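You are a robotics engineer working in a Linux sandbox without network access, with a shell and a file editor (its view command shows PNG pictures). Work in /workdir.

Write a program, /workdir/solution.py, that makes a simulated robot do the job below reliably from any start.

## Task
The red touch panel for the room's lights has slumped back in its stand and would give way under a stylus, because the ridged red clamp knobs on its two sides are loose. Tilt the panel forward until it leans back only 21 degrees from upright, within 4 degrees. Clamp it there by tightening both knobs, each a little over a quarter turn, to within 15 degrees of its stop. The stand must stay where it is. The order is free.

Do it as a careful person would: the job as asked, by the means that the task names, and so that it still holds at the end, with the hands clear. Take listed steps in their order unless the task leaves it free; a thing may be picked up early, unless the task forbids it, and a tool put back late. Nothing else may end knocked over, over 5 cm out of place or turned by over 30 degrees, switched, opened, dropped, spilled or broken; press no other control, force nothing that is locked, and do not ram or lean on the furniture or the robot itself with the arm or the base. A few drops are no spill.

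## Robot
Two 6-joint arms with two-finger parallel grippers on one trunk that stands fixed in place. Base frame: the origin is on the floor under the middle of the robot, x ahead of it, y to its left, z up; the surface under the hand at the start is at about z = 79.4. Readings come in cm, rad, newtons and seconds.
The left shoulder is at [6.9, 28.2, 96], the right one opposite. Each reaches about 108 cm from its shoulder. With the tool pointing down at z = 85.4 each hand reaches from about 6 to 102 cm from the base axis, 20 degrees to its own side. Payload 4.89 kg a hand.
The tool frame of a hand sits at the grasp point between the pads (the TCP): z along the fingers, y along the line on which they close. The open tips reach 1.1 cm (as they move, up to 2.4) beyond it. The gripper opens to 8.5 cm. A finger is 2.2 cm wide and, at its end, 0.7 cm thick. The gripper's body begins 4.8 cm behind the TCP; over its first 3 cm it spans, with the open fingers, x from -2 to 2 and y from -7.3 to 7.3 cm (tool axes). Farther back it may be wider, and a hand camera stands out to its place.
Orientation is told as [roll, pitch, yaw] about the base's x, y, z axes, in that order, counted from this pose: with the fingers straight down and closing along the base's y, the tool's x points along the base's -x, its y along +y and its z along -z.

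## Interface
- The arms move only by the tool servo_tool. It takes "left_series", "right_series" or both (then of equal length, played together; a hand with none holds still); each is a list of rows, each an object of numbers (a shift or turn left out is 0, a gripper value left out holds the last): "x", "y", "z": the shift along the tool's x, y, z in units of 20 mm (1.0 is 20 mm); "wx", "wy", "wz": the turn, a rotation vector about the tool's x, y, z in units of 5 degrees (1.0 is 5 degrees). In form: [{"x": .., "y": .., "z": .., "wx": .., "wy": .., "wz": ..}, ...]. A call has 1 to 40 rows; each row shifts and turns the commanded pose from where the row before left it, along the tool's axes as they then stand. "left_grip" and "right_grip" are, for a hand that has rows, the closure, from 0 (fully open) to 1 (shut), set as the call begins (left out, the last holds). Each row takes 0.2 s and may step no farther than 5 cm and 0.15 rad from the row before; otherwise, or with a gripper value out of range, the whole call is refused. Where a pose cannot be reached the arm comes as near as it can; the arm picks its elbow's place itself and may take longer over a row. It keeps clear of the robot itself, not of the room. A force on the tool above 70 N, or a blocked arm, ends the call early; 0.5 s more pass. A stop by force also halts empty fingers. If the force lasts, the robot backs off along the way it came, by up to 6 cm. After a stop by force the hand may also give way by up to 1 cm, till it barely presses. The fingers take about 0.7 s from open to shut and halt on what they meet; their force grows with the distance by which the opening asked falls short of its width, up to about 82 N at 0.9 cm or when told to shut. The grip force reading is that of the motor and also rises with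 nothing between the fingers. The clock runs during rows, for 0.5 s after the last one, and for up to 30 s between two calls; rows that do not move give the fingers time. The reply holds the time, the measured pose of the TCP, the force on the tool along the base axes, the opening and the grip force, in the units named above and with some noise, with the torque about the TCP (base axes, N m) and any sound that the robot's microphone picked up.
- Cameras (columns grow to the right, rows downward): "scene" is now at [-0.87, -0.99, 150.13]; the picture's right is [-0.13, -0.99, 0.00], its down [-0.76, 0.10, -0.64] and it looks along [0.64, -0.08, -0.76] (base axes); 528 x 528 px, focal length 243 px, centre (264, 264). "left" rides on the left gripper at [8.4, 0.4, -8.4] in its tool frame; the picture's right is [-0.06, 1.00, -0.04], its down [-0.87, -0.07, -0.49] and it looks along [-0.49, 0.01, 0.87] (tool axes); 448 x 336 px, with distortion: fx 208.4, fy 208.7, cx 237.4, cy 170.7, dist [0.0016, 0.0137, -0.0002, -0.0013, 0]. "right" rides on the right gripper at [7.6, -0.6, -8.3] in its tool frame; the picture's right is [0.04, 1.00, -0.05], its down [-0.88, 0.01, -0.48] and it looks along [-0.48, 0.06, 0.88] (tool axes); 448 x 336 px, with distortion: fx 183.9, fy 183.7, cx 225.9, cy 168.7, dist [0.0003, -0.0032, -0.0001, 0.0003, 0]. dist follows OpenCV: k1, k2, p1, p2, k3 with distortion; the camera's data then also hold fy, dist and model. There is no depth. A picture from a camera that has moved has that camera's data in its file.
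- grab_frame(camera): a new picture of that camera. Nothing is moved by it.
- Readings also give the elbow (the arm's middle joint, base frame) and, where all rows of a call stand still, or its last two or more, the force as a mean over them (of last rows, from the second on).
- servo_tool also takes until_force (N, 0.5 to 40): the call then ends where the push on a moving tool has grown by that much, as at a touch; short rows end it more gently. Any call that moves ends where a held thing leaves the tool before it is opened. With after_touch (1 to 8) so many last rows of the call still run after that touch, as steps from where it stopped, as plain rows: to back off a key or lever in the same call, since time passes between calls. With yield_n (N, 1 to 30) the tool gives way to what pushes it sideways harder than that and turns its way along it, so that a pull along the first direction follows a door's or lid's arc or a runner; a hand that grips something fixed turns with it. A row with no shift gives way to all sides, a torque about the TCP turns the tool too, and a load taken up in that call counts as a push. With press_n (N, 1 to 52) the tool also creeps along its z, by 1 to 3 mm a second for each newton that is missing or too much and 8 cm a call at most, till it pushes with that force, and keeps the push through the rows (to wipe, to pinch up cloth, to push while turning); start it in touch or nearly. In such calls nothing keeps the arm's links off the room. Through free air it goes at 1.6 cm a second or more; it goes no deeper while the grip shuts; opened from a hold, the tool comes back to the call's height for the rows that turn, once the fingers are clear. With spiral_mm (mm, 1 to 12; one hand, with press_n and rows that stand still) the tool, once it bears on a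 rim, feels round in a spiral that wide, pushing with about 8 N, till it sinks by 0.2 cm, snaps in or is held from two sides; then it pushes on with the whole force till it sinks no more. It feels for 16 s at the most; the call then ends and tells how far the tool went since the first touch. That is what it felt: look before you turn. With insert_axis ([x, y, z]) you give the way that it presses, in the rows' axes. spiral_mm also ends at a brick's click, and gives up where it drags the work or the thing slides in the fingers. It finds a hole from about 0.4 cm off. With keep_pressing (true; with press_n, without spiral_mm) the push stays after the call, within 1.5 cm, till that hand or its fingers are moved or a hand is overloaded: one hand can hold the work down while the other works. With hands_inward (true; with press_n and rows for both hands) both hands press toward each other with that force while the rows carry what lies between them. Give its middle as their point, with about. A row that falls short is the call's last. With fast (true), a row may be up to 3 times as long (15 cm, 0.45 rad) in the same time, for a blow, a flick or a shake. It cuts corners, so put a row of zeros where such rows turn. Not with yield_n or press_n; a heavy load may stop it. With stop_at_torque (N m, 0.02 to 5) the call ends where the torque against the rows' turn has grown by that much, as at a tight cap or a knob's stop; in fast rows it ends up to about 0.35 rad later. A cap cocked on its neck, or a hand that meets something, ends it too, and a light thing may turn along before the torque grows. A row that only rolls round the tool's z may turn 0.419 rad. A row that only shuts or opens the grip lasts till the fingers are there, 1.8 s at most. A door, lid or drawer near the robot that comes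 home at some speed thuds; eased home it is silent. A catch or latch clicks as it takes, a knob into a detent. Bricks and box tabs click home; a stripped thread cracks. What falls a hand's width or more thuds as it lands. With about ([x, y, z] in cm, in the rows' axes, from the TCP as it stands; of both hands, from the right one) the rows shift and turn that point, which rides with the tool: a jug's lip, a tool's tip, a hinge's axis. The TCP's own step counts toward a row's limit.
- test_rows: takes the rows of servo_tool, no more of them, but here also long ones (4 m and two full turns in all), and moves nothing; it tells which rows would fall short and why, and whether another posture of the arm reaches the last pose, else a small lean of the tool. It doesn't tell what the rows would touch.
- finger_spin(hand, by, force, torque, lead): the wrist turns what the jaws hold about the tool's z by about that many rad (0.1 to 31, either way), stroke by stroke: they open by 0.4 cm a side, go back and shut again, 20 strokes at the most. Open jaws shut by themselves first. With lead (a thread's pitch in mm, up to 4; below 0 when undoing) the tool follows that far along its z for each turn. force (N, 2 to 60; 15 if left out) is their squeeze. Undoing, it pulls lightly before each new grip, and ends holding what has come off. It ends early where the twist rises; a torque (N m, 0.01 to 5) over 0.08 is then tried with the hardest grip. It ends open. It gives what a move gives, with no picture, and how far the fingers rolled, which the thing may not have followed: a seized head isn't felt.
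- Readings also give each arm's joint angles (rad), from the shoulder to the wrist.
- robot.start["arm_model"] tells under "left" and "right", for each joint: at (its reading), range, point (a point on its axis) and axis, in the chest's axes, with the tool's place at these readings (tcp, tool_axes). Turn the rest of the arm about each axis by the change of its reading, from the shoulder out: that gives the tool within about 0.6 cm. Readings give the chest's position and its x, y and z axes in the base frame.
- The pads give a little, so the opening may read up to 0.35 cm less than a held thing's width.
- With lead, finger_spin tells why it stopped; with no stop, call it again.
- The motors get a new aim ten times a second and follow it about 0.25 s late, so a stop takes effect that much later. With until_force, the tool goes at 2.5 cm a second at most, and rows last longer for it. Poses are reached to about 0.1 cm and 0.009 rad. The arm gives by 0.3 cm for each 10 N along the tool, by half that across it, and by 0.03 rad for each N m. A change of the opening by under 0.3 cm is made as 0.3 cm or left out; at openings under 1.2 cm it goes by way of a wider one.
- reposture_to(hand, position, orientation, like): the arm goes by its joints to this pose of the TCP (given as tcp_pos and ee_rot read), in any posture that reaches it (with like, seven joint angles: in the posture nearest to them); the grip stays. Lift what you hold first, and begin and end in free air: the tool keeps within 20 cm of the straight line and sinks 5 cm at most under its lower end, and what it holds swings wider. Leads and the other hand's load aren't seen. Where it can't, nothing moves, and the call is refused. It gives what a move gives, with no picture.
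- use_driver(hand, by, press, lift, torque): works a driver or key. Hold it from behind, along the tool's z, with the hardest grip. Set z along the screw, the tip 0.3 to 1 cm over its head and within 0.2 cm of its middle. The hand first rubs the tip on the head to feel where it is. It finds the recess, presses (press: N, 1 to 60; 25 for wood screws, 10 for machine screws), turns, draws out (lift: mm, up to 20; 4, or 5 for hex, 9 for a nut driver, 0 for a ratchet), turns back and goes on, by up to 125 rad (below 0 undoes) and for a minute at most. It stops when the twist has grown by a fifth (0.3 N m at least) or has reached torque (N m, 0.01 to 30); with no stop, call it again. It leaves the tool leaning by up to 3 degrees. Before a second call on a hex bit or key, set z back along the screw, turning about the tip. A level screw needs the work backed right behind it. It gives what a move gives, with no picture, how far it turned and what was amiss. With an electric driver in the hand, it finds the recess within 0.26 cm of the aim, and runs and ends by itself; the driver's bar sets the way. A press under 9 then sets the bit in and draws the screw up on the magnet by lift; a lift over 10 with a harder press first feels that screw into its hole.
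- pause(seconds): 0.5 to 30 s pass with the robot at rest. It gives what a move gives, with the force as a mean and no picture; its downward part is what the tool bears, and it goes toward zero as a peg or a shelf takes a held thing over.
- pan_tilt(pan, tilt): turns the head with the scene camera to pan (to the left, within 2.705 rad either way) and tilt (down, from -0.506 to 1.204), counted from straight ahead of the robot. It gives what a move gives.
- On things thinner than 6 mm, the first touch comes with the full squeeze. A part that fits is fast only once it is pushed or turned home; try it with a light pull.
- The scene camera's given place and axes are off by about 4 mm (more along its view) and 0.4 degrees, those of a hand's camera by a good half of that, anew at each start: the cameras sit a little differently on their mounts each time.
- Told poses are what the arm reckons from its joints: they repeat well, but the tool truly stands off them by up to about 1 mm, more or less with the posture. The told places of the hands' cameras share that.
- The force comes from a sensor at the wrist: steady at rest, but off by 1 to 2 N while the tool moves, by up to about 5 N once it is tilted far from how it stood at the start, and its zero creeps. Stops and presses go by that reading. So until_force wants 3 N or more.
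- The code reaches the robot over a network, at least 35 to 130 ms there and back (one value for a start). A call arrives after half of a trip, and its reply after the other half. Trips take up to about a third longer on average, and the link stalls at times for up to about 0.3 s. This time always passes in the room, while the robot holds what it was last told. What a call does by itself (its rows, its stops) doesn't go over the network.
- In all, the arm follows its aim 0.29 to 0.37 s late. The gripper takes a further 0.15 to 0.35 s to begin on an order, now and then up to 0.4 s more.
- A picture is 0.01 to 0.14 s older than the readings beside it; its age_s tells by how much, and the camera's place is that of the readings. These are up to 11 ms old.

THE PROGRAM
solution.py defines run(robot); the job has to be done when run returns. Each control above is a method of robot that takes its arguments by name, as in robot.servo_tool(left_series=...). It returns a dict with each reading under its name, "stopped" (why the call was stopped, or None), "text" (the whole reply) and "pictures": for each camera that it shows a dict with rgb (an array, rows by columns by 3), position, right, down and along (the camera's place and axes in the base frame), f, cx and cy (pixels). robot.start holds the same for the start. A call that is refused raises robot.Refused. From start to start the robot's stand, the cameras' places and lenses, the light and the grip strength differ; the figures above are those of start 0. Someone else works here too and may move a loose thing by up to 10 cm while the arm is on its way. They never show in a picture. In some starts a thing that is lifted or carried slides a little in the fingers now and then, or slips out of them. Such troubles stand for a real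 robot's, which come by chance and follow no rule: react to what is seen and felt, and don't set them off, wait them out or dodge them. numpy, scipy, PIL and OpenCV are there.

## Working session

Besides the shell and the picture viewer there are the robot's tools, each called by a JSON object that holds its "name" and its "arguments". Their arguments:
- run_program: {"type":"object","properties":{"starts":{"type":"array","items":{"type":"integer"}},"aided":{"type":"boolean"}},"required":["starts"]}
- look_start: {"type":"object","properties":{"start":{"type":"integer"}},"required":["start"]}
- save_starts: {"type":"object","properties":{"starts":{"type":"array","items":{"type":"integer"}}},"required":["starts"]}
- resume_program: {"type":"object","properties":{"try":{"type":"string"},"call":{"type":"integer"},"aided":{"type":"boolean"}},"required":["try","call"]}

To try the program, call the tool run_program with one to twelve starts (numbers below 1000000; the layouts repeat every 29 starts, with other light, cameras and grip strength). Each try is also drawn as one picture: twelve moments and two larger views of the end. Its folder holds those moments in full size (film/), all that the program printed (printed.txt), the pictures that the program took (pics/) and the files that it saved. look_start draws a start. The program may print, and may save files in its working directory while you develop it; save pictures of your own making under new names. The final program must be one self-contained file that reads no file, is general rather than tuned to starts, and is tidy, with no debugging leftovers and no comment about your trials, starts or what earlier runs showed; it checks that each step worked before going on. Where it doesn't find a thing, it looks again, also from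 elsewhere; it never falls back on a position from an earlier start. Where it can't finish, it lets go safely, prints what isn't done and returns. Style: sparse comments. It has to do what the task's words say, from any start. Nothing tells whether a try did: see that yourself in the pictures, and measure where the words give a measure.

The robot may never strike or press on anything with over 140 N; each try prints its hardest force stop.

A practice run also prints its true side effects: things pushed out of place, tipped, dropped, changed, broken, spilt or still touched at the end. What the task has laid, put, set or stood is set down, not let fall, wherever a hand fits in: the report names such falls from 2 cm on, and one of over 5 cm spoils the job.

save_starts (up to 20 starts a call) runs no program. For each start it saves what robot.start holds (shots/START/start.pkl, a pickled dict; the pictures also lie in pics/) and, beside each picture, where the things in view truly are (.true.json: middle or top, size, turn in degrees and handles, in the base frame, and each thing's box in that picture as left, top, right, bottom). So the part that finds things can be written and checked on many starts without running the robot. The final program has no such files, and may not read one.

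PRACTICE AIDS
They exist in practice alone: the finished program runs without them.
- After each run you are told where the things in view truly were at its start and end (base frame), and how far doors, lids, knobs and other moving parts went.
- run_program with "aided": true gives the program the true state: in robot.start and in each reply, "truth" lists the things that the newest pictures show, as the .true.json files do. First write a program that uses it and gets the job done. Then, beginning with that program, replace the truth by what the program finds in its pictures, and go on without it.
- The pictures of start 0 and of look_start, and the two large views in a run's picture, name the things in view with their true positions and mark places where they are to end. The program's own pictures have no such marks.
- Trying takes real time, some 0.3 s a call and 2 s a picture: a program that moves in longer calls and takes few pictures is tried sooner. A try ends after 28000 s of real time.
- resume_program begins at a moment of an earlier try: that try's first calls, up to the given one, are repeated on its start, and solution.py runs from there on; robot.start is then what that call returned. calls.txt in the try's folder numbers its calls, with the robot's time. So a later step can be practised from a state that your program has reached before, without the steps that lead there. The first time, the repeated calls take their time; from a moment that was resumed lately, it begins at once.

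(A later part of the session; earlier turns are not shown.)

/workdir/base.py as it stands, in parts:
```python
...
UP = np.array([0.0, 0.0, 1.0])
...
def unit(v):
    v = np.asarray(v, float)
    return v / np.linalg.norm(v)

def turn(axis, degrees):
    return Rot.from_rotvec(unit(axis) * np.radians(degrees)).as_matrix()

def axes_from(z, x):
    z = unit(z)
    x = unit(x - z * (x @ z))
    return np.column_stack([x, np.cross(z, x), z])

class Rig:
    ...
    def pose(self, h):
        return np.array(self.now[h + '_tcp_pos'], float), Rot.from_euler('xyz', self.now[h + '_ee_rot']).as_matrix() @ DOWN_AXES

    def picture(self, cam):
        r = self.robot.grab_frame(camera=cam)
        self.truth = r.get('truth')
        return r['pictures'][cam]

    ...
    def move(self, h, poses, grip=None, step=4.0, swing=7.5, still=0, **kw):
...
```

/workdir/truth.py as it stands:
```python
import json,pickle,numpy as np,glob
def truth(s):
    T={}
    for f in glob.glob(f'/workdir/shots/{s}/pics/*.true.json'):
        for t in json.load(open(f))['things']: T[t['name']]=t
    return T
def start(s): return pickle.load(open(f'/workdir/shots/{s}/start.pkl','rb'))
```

```bash
cd /workdir; ls runs/002_start0 runs/002_start0/*/; python3 -c "
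import pickle,cv2,numpy as np
S=pickle.load(open('runs/002_start0/shots.pkl','rb'))
ims=[cv2.resize(s[1]['rgb'],None,fx=2,fy=2,interpolation=cv2.INTER_CUBIC) for s in S]
cv2.imwrite('m1.png',np.vstack([np.hstack(ims[i*2:i*2+2]) for i in range(2)])[...,::-1])
cv2.imwrite('m2.png',np.vstack([np.hstack(ims[i*2:i*2+2]) for i in range(2,4)])[...,::-1])
"
```

```text
runs/002_start0:
calls.txt
film
film.png
pics
printed.txt
shots.pkl
solution.py

runs/002_start0/film/:
00_0s.png
01_0s.png
02_6s.png
03_6s.png
04_6s.png
05_6s.png
06_11s.png
07_11s.png
08_11s.png
09_11s.png
10_16s.png
11_16s.png

runs/002_start0/pics/:
000_left.json
000_left.png
000_right.json
000_right.png
000_scene.json
000_scene.png
003_left.json
003_left.png
006_left.json
006_left.png
010_left.json
010_left.png
013_left.json
013_left.png
016_left.json
016_left.png
020_right.json
020_right.png
023_right.json
023_right.png
026_right.json
026_right.png
```

View /workdir/m1.png

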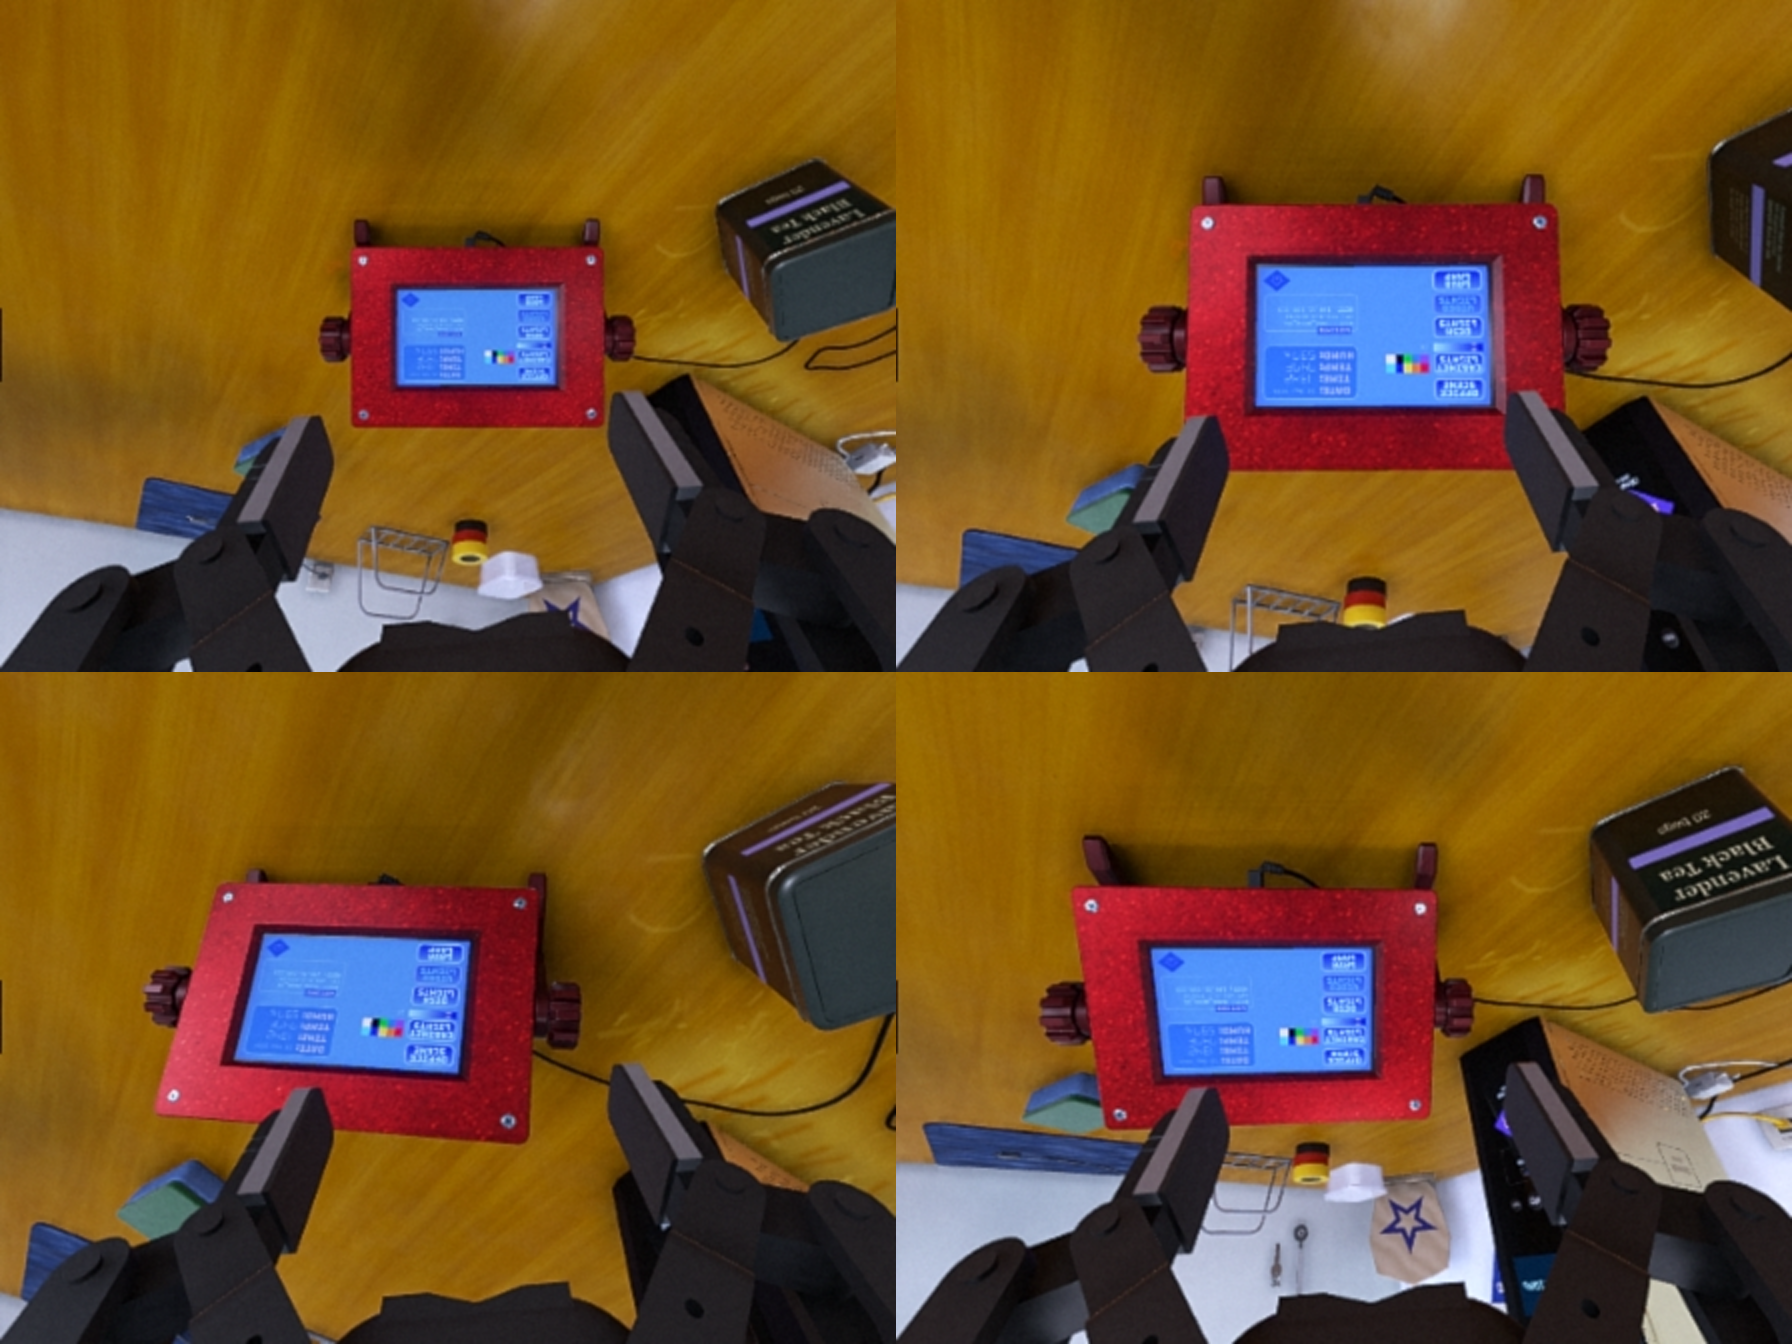

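View /workdir/m2.png

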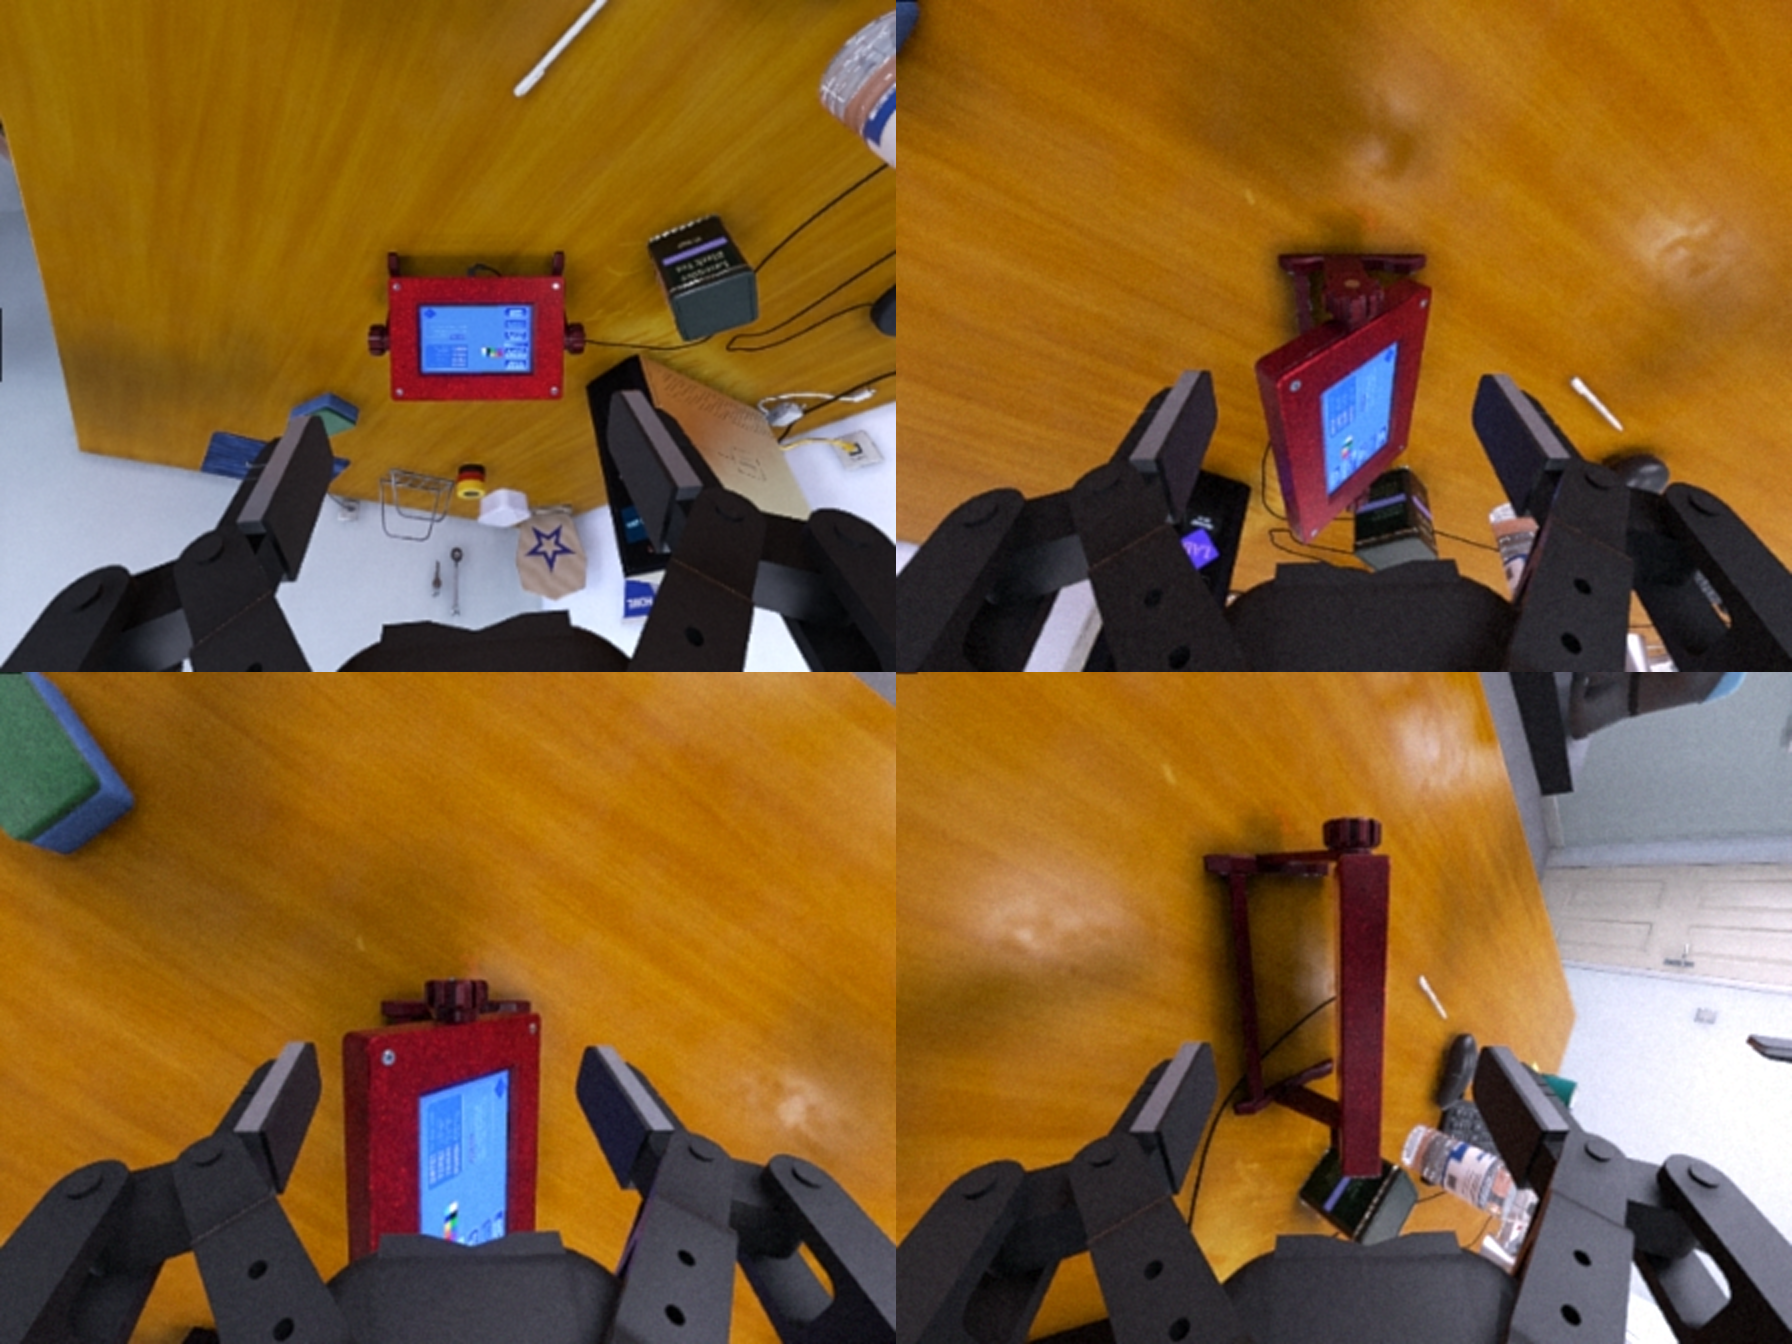

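View /workdir/runs/002_start0/film.png

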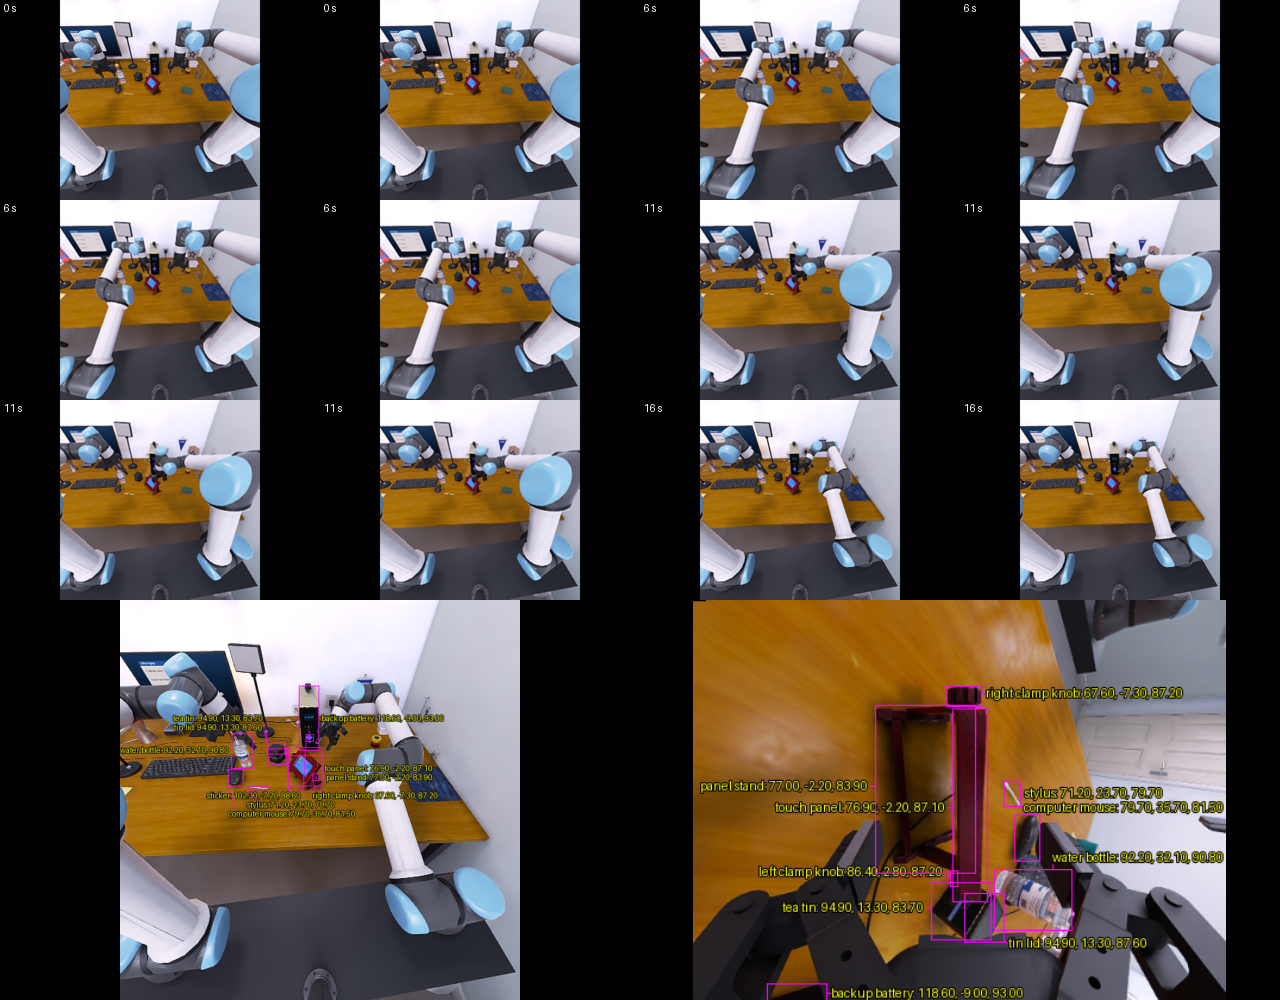

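```bash
cd /workdir; cat > meas.py <<'E'
import pickle,cv2,numpy as np
from base import *
S=pickle.load(open('runs/002_start0/shots.pkl','rb'))
for t in S[-1][2]+S[4][2]:
    if 'size' in t: print(t['name'],t['centre'],t['size'],t['yaw'],t['foot_top_z'])
def cam(p):
    K=np.array([[p['f'],0,p['cx']],[0,p.get('fy',p['f']),p['cy']],[0,0,1]])
    return K,np.array(p.get('dist',np.zeros(5)),float),np.column_stack([p['right'],p['down'],p['along']]),np.array(p['position'])
def ray(p,uv):
    K,D,C,o=cam(p);x=cv2.undistortPoints(np.array(uv,float).reshape(-1,1,2),K,D).reshape(-1,2)
    d=np.c_[x,np.ones(len(x))]@C.T
    return d/np.linalg.norm(d,axis=1)[:,None]
def proj(p,X):
    K,D,C,o=cam(p)
    return cv2.projectPoints((np.atleast_2d(X)-o)@C,np.zeros(3),np.zeros(3),K,D)[0].reshape(-1,2)
g={0:[(362,260),(591,260),(591,414),(363,414)],1:[(1207-896,222),(1539-896,222),None,None],2:[(228,897-672),(520,903-672),(508,1121-672),(173,1096-672)],3:[(1091-896,906-672),(1420-896,909-672),(1415-896,1105-672),(1120-896,1114-672)],4:[(397,287),(556,286),(555,392),(398,393)]}
P=np.array([77,-2.25,87.2]);a=unit([18.8,10.1,0]);f=np.cross(UP,a);v=unit(UP-f);n=unit(UP+f);F=np.column_stack([a,v,n])
def tri(obs):
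    A=np.zeros((3,3));b=np.zeros(3)
    for p,uv in obs:
        d=ray(p,uv)[0];M=np.eye(3)-np.outer(d,d);A+=M;b+=M@p['position']
    X=np.linalg.solve(A,b);return X,[np.round(proj(p,X)[0]-uv,2).tolist() for p,uv in obs]
for off in (0,0.5):
  for k in range(4):
    obs=[]
    for i in g:
        if g[i][k] is None: continue
        p=S[i][1];x,y=[int(round(c/2-.25)) for c in g[i][k]]
        w=p['rgb'][y-4:y+5,x-4:x+5,1].astype(float);w=np.clip(w-np.median(w)-20,0,50)
        yy,xx=np.mgrid[y-4:y+5,x-4:x+5];obs.append((p,np.array([(w*xx).sum(),(w*yy).sum()])/w.sum()+off))
    X,r=tri(obs);print(np.round((X-P)@F,2),r)
# rectified
def rect(p,o,e1,e2,rx,ry,sc=40):
    xx,yy=np.meshgrid(np.arange(-rx,rx,1/sc),np.arange(-ry,ry,1/sc))
    uv=proj(p,o+xx.reshape(-1,1)*e1+yy.reshape(-1,1)*e2).reshape(*xx.shape,2).astype(np.float32)-0.5
    im=cv2.remap(p['rgb'],uv[...,0],uv[...,1],cv2.INTER_CUBIC)
    im=(255*(im/255)**0.7).astype(np.uint8)
    im[::sc,::4]=255;im[::4,::sc]=255;im[ry*sc]=(0,255,0);im[:,rx*sc]=(0,255,0)
    return im
A=np.vstack([rect(S[1][1],P+1.0*n,a,v,13,8),rect(S[1][1],P,a,v,13,3)])
B=np.vstack([rect(S[7][1],P+6.3*v,a,n,13,3),rect(S[7][1],P,a,n,13,4),rect(S[6][1],P,a,f,13,4)])
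cv2.imwrite('m1.png',np.hstack([A,B])[...,::-1])
E
python3 meas.py
```

```text
panel stand [77.0, -2.2, 83.9] [19.7, 11.2, 8.9] -152.0 [79.4, 88.4]
sticker [102.3, -7.2, 88.6] [4.9, 4.5, 0.1] -95.0 [86.3, 90.8]
lid [92.2, 32.1, 101.8] [3.4, 3.4, 1.4] -95.0 [101.1, 102.5]
tin lid [94.9, 13.3, 87.6] [8.2, 7.4, 1.1] -32.0 [87.1, 88.2]
stylus [71.2, 23.7, 79.7] [11.4, 0.7, 0.6] -105.0 [79.4, 80.0]
tea tin [94.9, 13.3, 83.7] [7.9, 7.0, 8.4] -32.0 [79.4, 87.9]
computer mouse [79.7, 35.7, 81.5] [7.2, 12.8, 4.2] -89.0 [79.4, 83.6]
water bottle [92.2, 32.1, 90.8] [6.8, 6.8, 22.7] -95.0 [79.4, 102.1]
backup battery [118.6, -9.0, 93.0] [10.7, 32.7, 27.1] -95.0 [79.4, 106.6]
lid [92.2, 32.1, 101.8] [3.4, 3.4, 1.4] -95.0 [101.1, 102.5]
stylus [71.2, 23.7, 79.7] [11.4, 0.7, 0.6] -105.0 [79.4, 80.0]
computer mouse [79.7, 35.7, 81.5] [7.2, 12.8, 4.2] -89.0 [79.4, 83.6]
water bottle [92.2, 32.1, 90.8] [6.8, 6.8, 22.7] -95.0 [79.4, 102.1]
tin lid [94.9, 13.3, 87.6] [8.2, 7.4, 1.1] -32.0 [87.1, 88.2]
panel stand [77.0, -2.2, 83.9] [19.7, 11.2, 8.9] -152.0 [79.4, 88.4]
tea tin [94.9, 13.3, 83.7] [7.9, 7.0, 8.4] -32.0 [79.4, 87.9]
[-8.18 -5.89  1.07] [[-0.04, 0.02], [-0.2, 0.36], [-0.03, 0.27], [-0.94, -0.46], [0.44, -0.11]]
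[ 8.22 -5.83  1.23] [[0.05, 0.09], [0.38, 0.14], [0.13, -0.07], [-0.48, -0.12], [-0.03, -0.05]]
[8.23 5.2  1.43] [[0.57, 0.87], [-0.27, 0.92], [0.28, 0.94], [-0.44, -1.44]]
[-8.26  5.28  0.98] [[-0.68, 0.53], [-0.4, 1.61], [-1.5, 0.35], [1.02, -1.16]]
[-8.09 -5.81  1.11] [[-0.02, -0.01], [-0.02, 0.46], [-0.24, 0.17], [-0.65, -0.17], [0.33, -0.24]]
[ 8.28 -5.76  1.26] [[0.03, 0.06], [0.64, 0.26], [0.18, -0.08], [-0.37, 0.09], [-0.22, -0.2]]
[8.29 5.26 1.51] [[0.64, 0.85], [-0.16, 1.08], [0.39, 1.17], [-0.59, -1.6]]
[-8.17  5.34  1.03] [[-0.62, 0.51], [-0.61, 1.76], [-1.27, 0.54], [0.92, -1.33]]
```

View /workdir/m1.png

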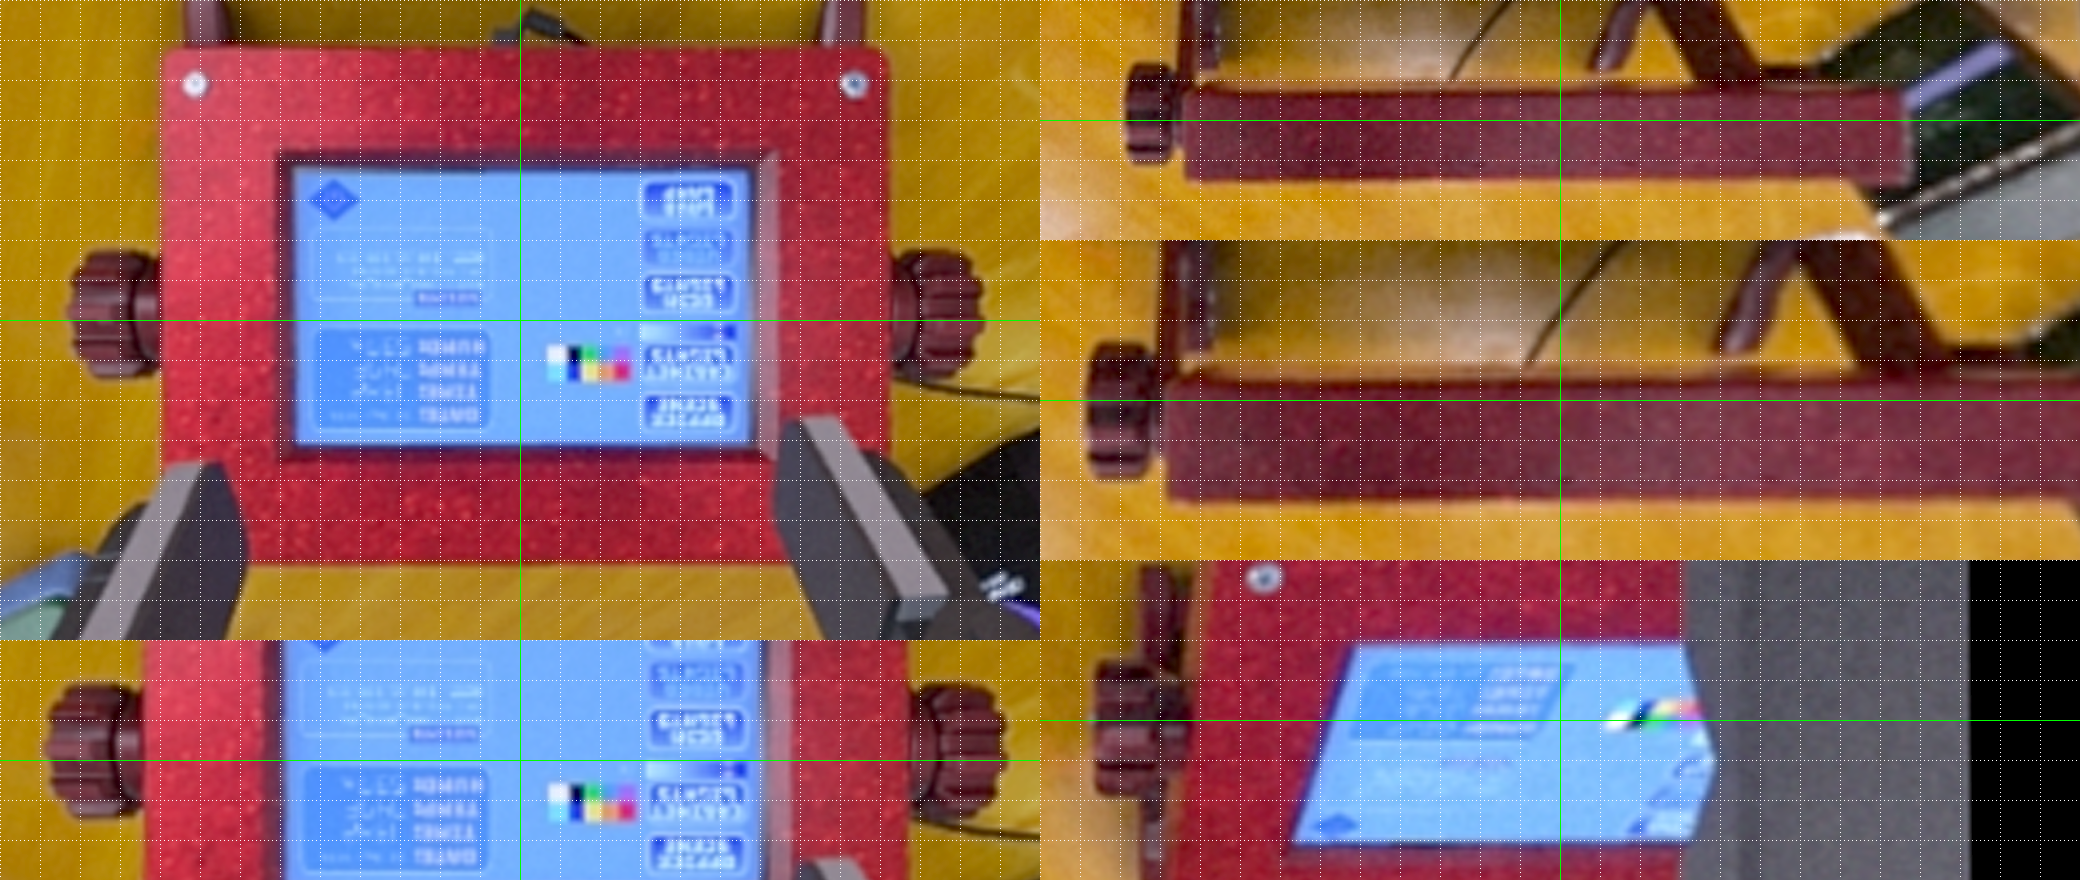

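```bash
cd /workdir; cat > kin.py <<'E'
from base import *
from truth import *
class Arm:
    def __init__(s,d,h):
        m=d['arm_model'][h];k=[0,1,3,4,5,6]
        s.at=np.array(m['at'])[k];s.rng=np.array(m['range'])[k]
        o=np.array(d['chest position'])
        s.pt=np.array(m['point'])[k]+o;s.ax=np.array(m['axis'])[k];s.ax/=np.linalg.norm(s.ax,axis=1)[:,None]
        s.tcp=np.array(m['tcp'])+o;s.R=np.array(m['tool_axes']).T
    def fk(s,q):
        R=np.eye(3);t=np.zeros(3);P=[];A=[]
        Rs=Rot.from_rotvec(s.ax*(q-s.at)[:,None]).as_matrix()
        for i in range(6):
            P.append(R@s.pt[i]+t);A.append(R@s.ax[i])
            t=t+R@(s.pt[i]-Rs[i]@s.pt[i]);R=R@Rs[i]
        return R@s.tcp+t,R@s.R,np.array(P),np.array(A)
    def ik(s,p,R,q):
        q=q.copy()
        for it in range(60):
            x,S,P,A=s.fk(q)
            e=np.r_[p-x,30*Rot.from_matrix(R@S.T).as_rotvec()]
            if np.linalg.norm(e)<0.01:break
            J=np.c_[np.cross(A,x-P),30*A].T
            dq=J.T@np.linalg.solve(J@J.T+1*np.eye(6),e)
            q=np.clip(q+dq*min(1,.3/abs(dq).max()),s.rng[:,0],s.rng[:,1])
        return q,np.linalg.norm(e),P
if __name__=='__main__':
  np.set_printoptions(precision=2,suppress=True,linewidth=200)
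  for st in (2,1,13):
    d=start(st);T=truth(st);P=np.array(T['touch panel']['pivot']);a=unit(T['touch panel']['axis']);f=np.cross(UP,a)
    L=np.linalg.norm(np.array(T['right clamp knob']['centre'])-P)+.3
    arms={h:Arm(d,h) for h in ('left','right')}
    print('start',st,P)
    def sweep(name,h,p,R,angs):
        q=arms[h].at
        for t in angs:
            M=turn(a,t);q,e,J=arms[h].ik(P+M@(p-P),M@R,q)
            print(' ',name,h,t,q,'ERR %.1f'%e if e>.05 else '',np.round(J[3:]-P).astype(int).tolist())
    sweep('Lknob x=+a','left',P+L*a,axes_from(-UP,a),[50,25,0,-25,-50,-75])
    sweep('Lknob x=-a','left',P+L*a,axes_from(-UP,-a),[0,-50])
    sweep('Lknob x=-a','right',P+L*a,axes_from(-UP,-a),[25,0,-25,-50])
    sweep('Rknob x=-a','right',P-L*a,axes_from(-UP,-a),[-50,-25,0,25,50,75])
    sweep('Rknob x=-a','left',P-L*a,axes_from(-UP,-a),[-50,0,50])
    sweep('Rknob axial','right',P-L*a,axes_from(a,UP),[0])
    sweep('top','right',P-5*a+5.5*UP,axes_from(-UP,-a),[45,21])
    sweep('top','left',P+5.5*UP,axes_from(-UP,-a),[45,21])
E
python3 kin.py
```

```text
start 2 [80.2 -3.9 78. ]
  Lknob x=+a left 50 [ 0.47  1.95  0.03 -1.15  2.28 -1.49] ERR 69.5 [[-8, 11, -14], [-13, 0, -14], [-19, 10, -6]]
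  Lknob x=+a left 25 [ 0.51  1.95  0.03 -1.15  2.56 -2.39] ERR 92.9 [[-9, 9, -14], [-15, -3, -14], [-20, 10, -8]]
  Lknob x=+a left 0 [ 0.31  0.69  2.33 -1.15  1.59 -2.27] ERR 83.9 [[-44, 35, 12], [-48, 23, 12], [-45, 23, 25]]
  Lknob x=+a left -25 [ 0.23  0.9   2.11 -1.15  1.25 -2.37] ERR 71.2 [[-37, 36, 6], [-40, 24, 6], [-38, 20, 19]]
  Lknob x=+a left -50 [ 0.15  1.19  1.73 -1.15  0.91 -2.28] ERR 58.7 [[-27, 38, -4], [-29, 25, -4], [-29, 19, 8]]
  Lknob x=+a left -75 [ 0.1   1.59  1.04 -1.15  0.64 -1.94] ERR 48.1 [[-13, 39, -17], [-14, 27, -17], [-19, 19, -6]]
  Lknob x=-a left 0 [0.32 1.51 0.03 1.48 1.57 0.81] ERR 3.6 [[3, 20, 22], [-1, 8, 22], [8, 5, 11]]
  Lknob x=-a left -50 [0.15 1.16 1.11 2.89 0.91 0.86]  [[-6, 35, 10], [-8, 22, 10], [4, 14, 9]]
  Lknob x=-a right 25 [ 0.22  1.64  0.03  1.24  1.15 -0.29] ERR 11.9 [[5, -19, 16], [2, -7, 16], [8, -1, 4]]
  Lknob x=-a right 0 [ 0.33  1.56  0.03  1.42  1.57 -0.16] ERR 11.0 [[3, -11, 17], [-1, 1, 17], [6, 4, 6]]
  Lknob x=-a right -25 [ 0.44  1.65  0.03  1.43  2.01 -0.06] ERR 5.5 [[-1, -3, 19], [-6, 9, 19], [4, 9, 9]]
  Lknob x=-a right -50 [0.53 1.75 0.03 1.39 2.44 0.04] ERR 12.6 [[-5, 4, 9], [-11, 15, 9], [0, 12, 0]]
  Rknob x=-a right -50 [0.54 0.97 1.33 2.24 2.44 0.08]  [[-20, -4, 16], [-26, 7, 16], [-14, 5, 9]]
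  Rknob x=-a right -25 [ 0.43  0.85  1.39  2.27  2.01 -0.07]  [[-17, -11, 22], [-23, 0, 22], [-12, 1, 13]]
  Rknob x=-a right 0 [ 0.29  0.81  1.4   2.21  1.57 -0.2 ]  [[-15, -20, 24], [-18, -8, 24], [-9, -5, 14]]
  Rknob x=-a right 25 [ 0.15  0.84  1.36  2.05  1.16 -0.37]  [[-12, -28, 23], [-14, -15, 23], [-6, -10, 13]]
  Rknob x=-a right 50 [ 0.05  0.94  1.26  1.73  0.81 -0.63]  [[-8, -34, 20], [-9, -21, 20], [-4, -14, 9]]
  Rknob x=-a right 75 [-0.01  1.13  1.01  1.08  0.56 -1.13]  [[-3, -38, 15], [-3, -25, 15], [-2, -17, 4]]
  Rknob x=-a left -50 [0.34 0.99 1.56 3.27 1.03 1.04]  [[-20, 26, 9], [-25, 14, 9], [-14, 5, 9]]
  Rknob x=-a left 0 [0.5  1.01 0.99 2.   1.57 0.99]  [[-12, 11, 24], [-18, 0, 24], [-9, -5, 14]]
  Rknob x=-a left 50 [ 0.57  1.95  0.03 -1.15  1.98  1.4 ] ERR 71.0 [[-11, 5, -14], [-18, -6, -14], [-24, 3, -5]]
  Rknob axial right 0 [0.19 1.32 1.66 4.55 1.27 3.05] ERR 2.6 [[-28, -29, -10], [-30, -16, -10], [-21, -11, 0]]
  top right 45 [ 0.05  0.99  1.01  1.59  0.88 -0.59]  [[-3, -34, 25], [-4, -21, 25], [2, -15, 14]]
  top right 21 [ 0.17  0.87  1.13  1.88  1.22 -0.34]  [[-7, -26, 29], [-9, -13, 29], [-1, -9, 18]]
  top left 45 [ 0.49  1.95  0.03 -1.15  1.98  1.27] ERR 76.4 [[-8, 10, -14], [-14, -1, -14], [-21, 7, -5]]
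  top left 21 [ 0.52  1.95  0.03 -1.15  2.19  1.12] ERR 87.5 [[-9, 8, -14], [-16, -3, -14], [-21, 7, -6]]
start 1 [79.1 11.9 80.1]
  Lknob x=+a left 50 [ 0.29  1.95  0.03 -1.15  2.27 -1.72] ERR 69.7 [[-1, 8, -16], [-5, -4, -16], [-13, 5, -8]]
  Lknob x=+a left 25 [ 0.3   1.95  0.03 -1.15  2.42 -2.35] ERR 89.3 [[-2, 7, -16], [-5, -5, -16], [-13, 5, -9]]
  Lknob x=+a left 0 [ 0.11  0.53  2.53 -1.15  1.55 -2.33] ERR 82.3 [[-49, 27, 13], [-50, 14, 13], [-46, 13, 27]]
  Lknob x=+a left -25 [ 0.03  0.75  2.32 -1.15  1.24 -2.4 ] ERR 69.1 [[-41, 28, 8], [-42, 16, 8], [-38, 12, 21]]
  Lknob x=+a left -50 [-0.06  1.04  1.99 -1.15  0.88 -2.33] ERR 55.6 [[-32, 32, -1], [-31, 19, -1], [-29, 13, 11]]
  Lknob x=+a left -75 [-0.12  1.37  1.44 -1.15  0.59 -1.98] ERR 42.2 [[-19, 36, -13], [-18, 23, -13], [-19, 15, -2]]
  Lknob x=-a left 0 [0.13 1.04 0.88 1.92 1.57 0.78]  [[0, 20, 24], [-2, 7, 24], [8, 6, 14]]
  Lknob x=-a left -50 [-0.06  0.98  1.45  3.02  0.88  0.81]  [[-12, 33, 10], [-12, 20, 10], [1, 15, 9]]
  Lknob x=-a right 25 [ 0.31  1.95  0.03 -1.15  1.01 -0.24] ERR 96.7 [[-2, -30, -16], [-6, -18, -16], [-17, -16, -7]]
  Lknob x=-a right 0 [ 0.49  0.77  2.17 -1.15  1.5  -0.21] ERR 87.3 [[-40, -36, 8], [-46, -25, 8], [-45, -23, 22]]
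  Lknob x=-a right -25 [ 0.6   0.91  2.   -1.15  1.97 -0.08] ERR 84.5 [[-38, -30, 4], [-45, -19, 4], [-42, -21, 17]]
  Lknob x=-a right -50 [ 0.68  1.28  1.55 -1.15  2.41  0.15] ERR 85.0 [[-32, -20, -9], [-40, -10, -9], [-37, -17, 3]]
  Rknob x=-a right -50 [0.7  1.08 1.02 2.06 2.44 0.06]  [[-19, -8, 16], [-27, 2, 16], [-15, 2, 9]]
  Rknob x=-a right -25 [ 0.59  0.98  1.07  2.08  2.01 -0.07]  [[-15, -14, 22], [-23, -4, 22], [-12, -1, 13]]
  Rknob x=-a right 0 [ 0.47  0.94  1.08  2.02  1.57 -0.19]  [[-11, -22, 24], [-17, -11, 24], [-8, -6, 14]]
  Rknob x=-a right 25 [ 0.34  0.97  1.04  1.86  1.16 -0.35]  [[-7, -30, 23], [-11, -18, 23], [-4, -11, 13]]
  Rknob x=-a right 50 [ 0.25  1.08  0.92  1.55  0.79 -0.6 ]  [[-2, -35, 20], [-5, -23, 20], [-1, -15, 9]]
  Rknob x=-a right 75 [ 0.19  1.31  0.57  0.85  0.53 -1.09]  [[4, -38, 15], [1, -26, 15], [0, -17, 4]]
  Rknob x=-a left -50 [0.15 0.84 1.85 3.4  1.01 1.02]  [[-25, 22, 9], [-27, 10, 9], [-15, 2, 9]]
  Rknob x=-a left 0 [0.33 0.8  1.35 2.15 1.57 0.99]  [[-13, 9, 24], [-17, -3, 24], [-8, -6, 14]]
  Rknob x=-a left 50 [ 0.42  1.95  0.03 -1.15  1.99  1.37] ERR 69.4 [[-5, -1, -16], [-10, -13, -16], [-17, -5, -7]]
  Rknob axial right 0 [0.38 1.31 1.47 4.35 1.3  3.05] ERR 2.6 [[-22, -33, -10], [-27, -21, -10], [-19, -15, 0]]
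  top right 45 [ 0.24  1.21  0.51  1.34  0.87 -0.56]  [[3, -34, 25], [0, -22, 25], [5, -14, 14]]
  top right 21 [ 0.36  1.07  0.69  1.65  1.22 -0.32]  [[-2, -27, 29], [-7, -15, 29], [0, -9, 18]]
  top left 45 [ 0.34  1.95  0.03 -1.15  2.02  1.29] ERR 73.7 [[-2, 4, -16], [-7, -8, -16], [-15, 0, -7]]
  top left 21 [ 0.36  1.95  0.03 -1.15  2.19  1.04] ERR 86.6 [[-3, 3, -16], [-7, -9, -16], [-15, 0, -8]]
start 13 [75.2 -3.6 89.4]
  Lknob x=+a left 50 [ 0.51  1.95  0.03 -1.15  2.39 -1.53] ERR 68.5 [[-4, 8, -25], [-10, -3, -25], [-15, 8, -18]]
  Lknob x=+a left 25 [ 0.5   1.95  0.03 -1.15  2.44 -2.56] ERR 94.3 [[-4, 9, -25], [-10, -2, -25], [-15, 9, -19]]
  Lknob x=+a left 0 [ 0.31  0.41  2.53 -1.15  1.61 -2.23] ERR 87.5 [[-46, 37, 7], [-50, 25, 7], [-47, 25, 21]]
  Lknob x=+a left -25 [ 0.23  0.62  2.31 -1.15  1.23 -2.4 ] ERR 74.3 [[-37, 37, 3], [-40, 25, 3], [-39, 21, 16]]
  Lknob x=+a left -50 [ 0.15  0.92  1.97 -1.15  0.89 -2.32] ERR 60.6 [[-26, 39, -6], [-28, 26, -6], [-29, 20, 7]]
  Lknob x=+a left -75 [ 0.09  1.28  1.39 -1.15  0.6  -1.97] ERR 47.2 [[-11, 40, -16], [-12, 27, -16], [-17, 19, -5]]
  Lknob x=-a left 0 [0.32 1.15 0.41 1.56 1.57 0.78]  [[5, 20, 24], [0, 8, 24], [10, 5, 14]]
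  Lknob x=-a left -50 [0.15 0.91 1.28 2.78 0.89 0.82]  [[-5, 35, 10], [-6, 23, 10], [5, 15, 9]]
  Lknob x=-a right 25 [ 0.24  1.24  0.26  1.4   1.15 -0.24]  [[8, -19, 23], [5, -7, 23], [13, -1, 13]]
  Lknob x=-a right 0 [ 0.35  1.24  0.24  1.48  1.57 -0.1 ]  [[5, -10, 24], [1, 1, 24], [10, 5, 14]]
  Lknob x=-a right -25 [0.47 1.37 0.03 1.39 2.01 0.01] ERR 0.4 [[2, -2, 22], [-3, 10, 22], [7, 10, 13]]
  Lknob x=-a right -50 [0.56 1.51 0.03 1.26 2.44 0.15] ERR 9.9 [[0, 5, 10], [-7, 16, 10], [4, 14, 1]]
  Rknob x=-a right -50 [0.59 0.71 1.44 2.   2.43 0.21]  [[-19, -4, 17], [-26, 6, 17], [-15, 5, 9]]
  Rknob x=-a right -25 [0.47 0.6  1.49 2.09 2.01 0.02]  [[-18, -12, 22], [-23, 0, 22], [-13, 1, 13]]
  Rknob x=-a right 0 [ 0.32  0.55  1.51  2.07  1.57 -0.14]  [[-15, -20, 24], [-19, -8, 24], [-10, -5, 14]]
  Rknob x=-a right 25 [ 0.17  0.57  1.52  1.95  1.15 -0.32]  [[-13, -28, 23], [-15, -16, 23], [-7, -10, 13]]
  Rknob x=-a right 50 [ 0.05  0.65  1.47  1.69  0.79 -0.59]  [[-10, -35, 20], [-11, -22, 20], [-5, -15, 9]]
  Rknob x=-a right 75 [-0.01  0.82  1.31  1.1   0.53 -1.1 ]  [[-5, -39, 15], [-5, -26, 15], [-4, -17, 4]]
  Rknob x=-a left -50 [0.36 0.7  1.75 3.17 1.02 1.03]  [[-21, 26, 9], [-25, 14, 9], [-15, 5, 9]]
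  Rknob x=-a left 0 [0.53 0.77 1.13 1.9  1.57 0.99]  [[-12, 11, 24], [-19, 0, 24], [-10, -5, 14]]
  Rknob x=-a left 50 [ 0.62  1.95  0.03 -1.15  2.    1.39] ERR 69.5 [[-9, 1, -25], [-16, -9, -25], [-22, 0, -16]]
  Rknob axial right 0 [0.24 1.02 1.98 4.57 1.35 3.05] ERR 2.6 [[-29, -28, -10], [-32, -15, -10], [-23, -11, 0]]
  top right 45 [ 0.05  0.74  1.18  1.55  0.86 -0.54]  [[-4, -34, 25], [-5, -22, 25], [2, -15, 14]]
  top right 21 [ 0.19  0.65  1.22  1.77  1.22 -0.29]  [[-7, -26, 29], [-10, -14, 29], [-1, -9, 18]]
  top left 45 [ 0.52  1.95  0.03 -1.15  2.    1.27] ERR 75.2 [[-4, 8, -25], [-11, -3, -25], [-17, 5, -16]]
  top left 21 [ 0.55  1.95  0.03 -1.15  2.18  1.04] ERR 87.8 [[-5, 6, -25], [-12, -5, -25], [-18, 5, -17]]
```

```bash
cd /workdir; cat > e2.py <<'E'
def run(robot):
    np.set_printoptions(precision=2, suppress=True, linewidth=200)
    g = Rig(robot)
    T = {t['name']: t for t in robot.start['truth']}
    P = np.array(T['touch panel']['pivot']); a = unit(T['touch panel']['axis']); f = np.cross(UP, a)
    kl, kr = (np.array(T[k + ' clamp knob']['centre']) for k in ('left', 'right'))
    a = unit(kl - kr); f = np.cross(UP, a); P = (P + kl + kr) / 3
    L = np.linalg.norm(kl - kr) / 2; s = L / 10.67
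    F = np.column_stack([a, f, UP])
    def log(tag, h, pic=None):
        r = g.now; p, R = g.pose(h)
        tr = ''
        if pic:
            g.picture(pic)
            tr = [(t['name'][:5], t.get('now'), t['centre']) for t in g.truth if 'panel' in t['name'] or 'knob' in t['name']]
        print(tag, r['time'], (p - P) @ F, 'ang %.1f' % np.degrees(np.arctan2(R[:, 2] @ f, -R[2, 2])), 'F', np.array(r[h + '_ft_force']) @ F, 'M', np.array(r[h + '_moment']) @ F, r[h + '_finger_gap'], r[h + '_grasp_force'], r['stopped'], [l for l in r['text'].split('\n') if 'sound' in l.lower()], tr)
    def at(u, rad, ang):
        M = turn(a, ang)
        return P + u * a + rad * M @ UP, M @ axes_from(-UP, -a)
    G = lambda w: 1 - w / 8.5
    def grip(h, w):
        g.now = robot.servo_tool(**{h + '_series': [{'x': 0}] * 6, h + '_grip': G(w)})
    h = 'right'; top = 6.4 * s + .4
    g.move(h, [at(-5, top + 7, 45)], grip=G(6)); log('pre', h, h)
    g.move(h, [at(-5, top, 45)], step=1.5, still=3); log('at', h)
    grip(h, 3.2); log('3.2', h)
    grip(h, 1.9); log('grip', h, 'scene')
    for t in (39, 33, 27, 21):
        g.move(h, [at(-5, top, t + 4), at(-5, top, t + 2), at(-5, top, t)], still=3); log('tilt', h, 'scene' if t in (33, 21) else None)
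    grip(h, 5); log('open', h, 'scene')
    g.move(h, [at(-5, top + 7, 21), at(-20, top + 15, 30)]); g.now = robot.pause(seconds=5); log('away', h, 'scene')
    h = 'left'; u = L + .6
    g.move(h, [at(u, 16, -30)], grip=G(6)); log('pre', h, h)
    g.move(h, [at(u, 5, -30)], step=2, still=3); log('pre', h)
    g.move(h, [at(u, .5, -30)], step=1, until_force=8, still=3); log('at', h, h)
    grip(h, 2.9); log('grip', h, h)
    for t in range(-40, -71, -10):
        g.move(h, [at(u, .5, t + k) for k in (7.5, 5, 2.5, 0)], still=3); log('turn', h, h)
    g.picture('scene'); g.picture('right')
E
cat base.py e2.py > solution.py
```

```text
(no output)
```

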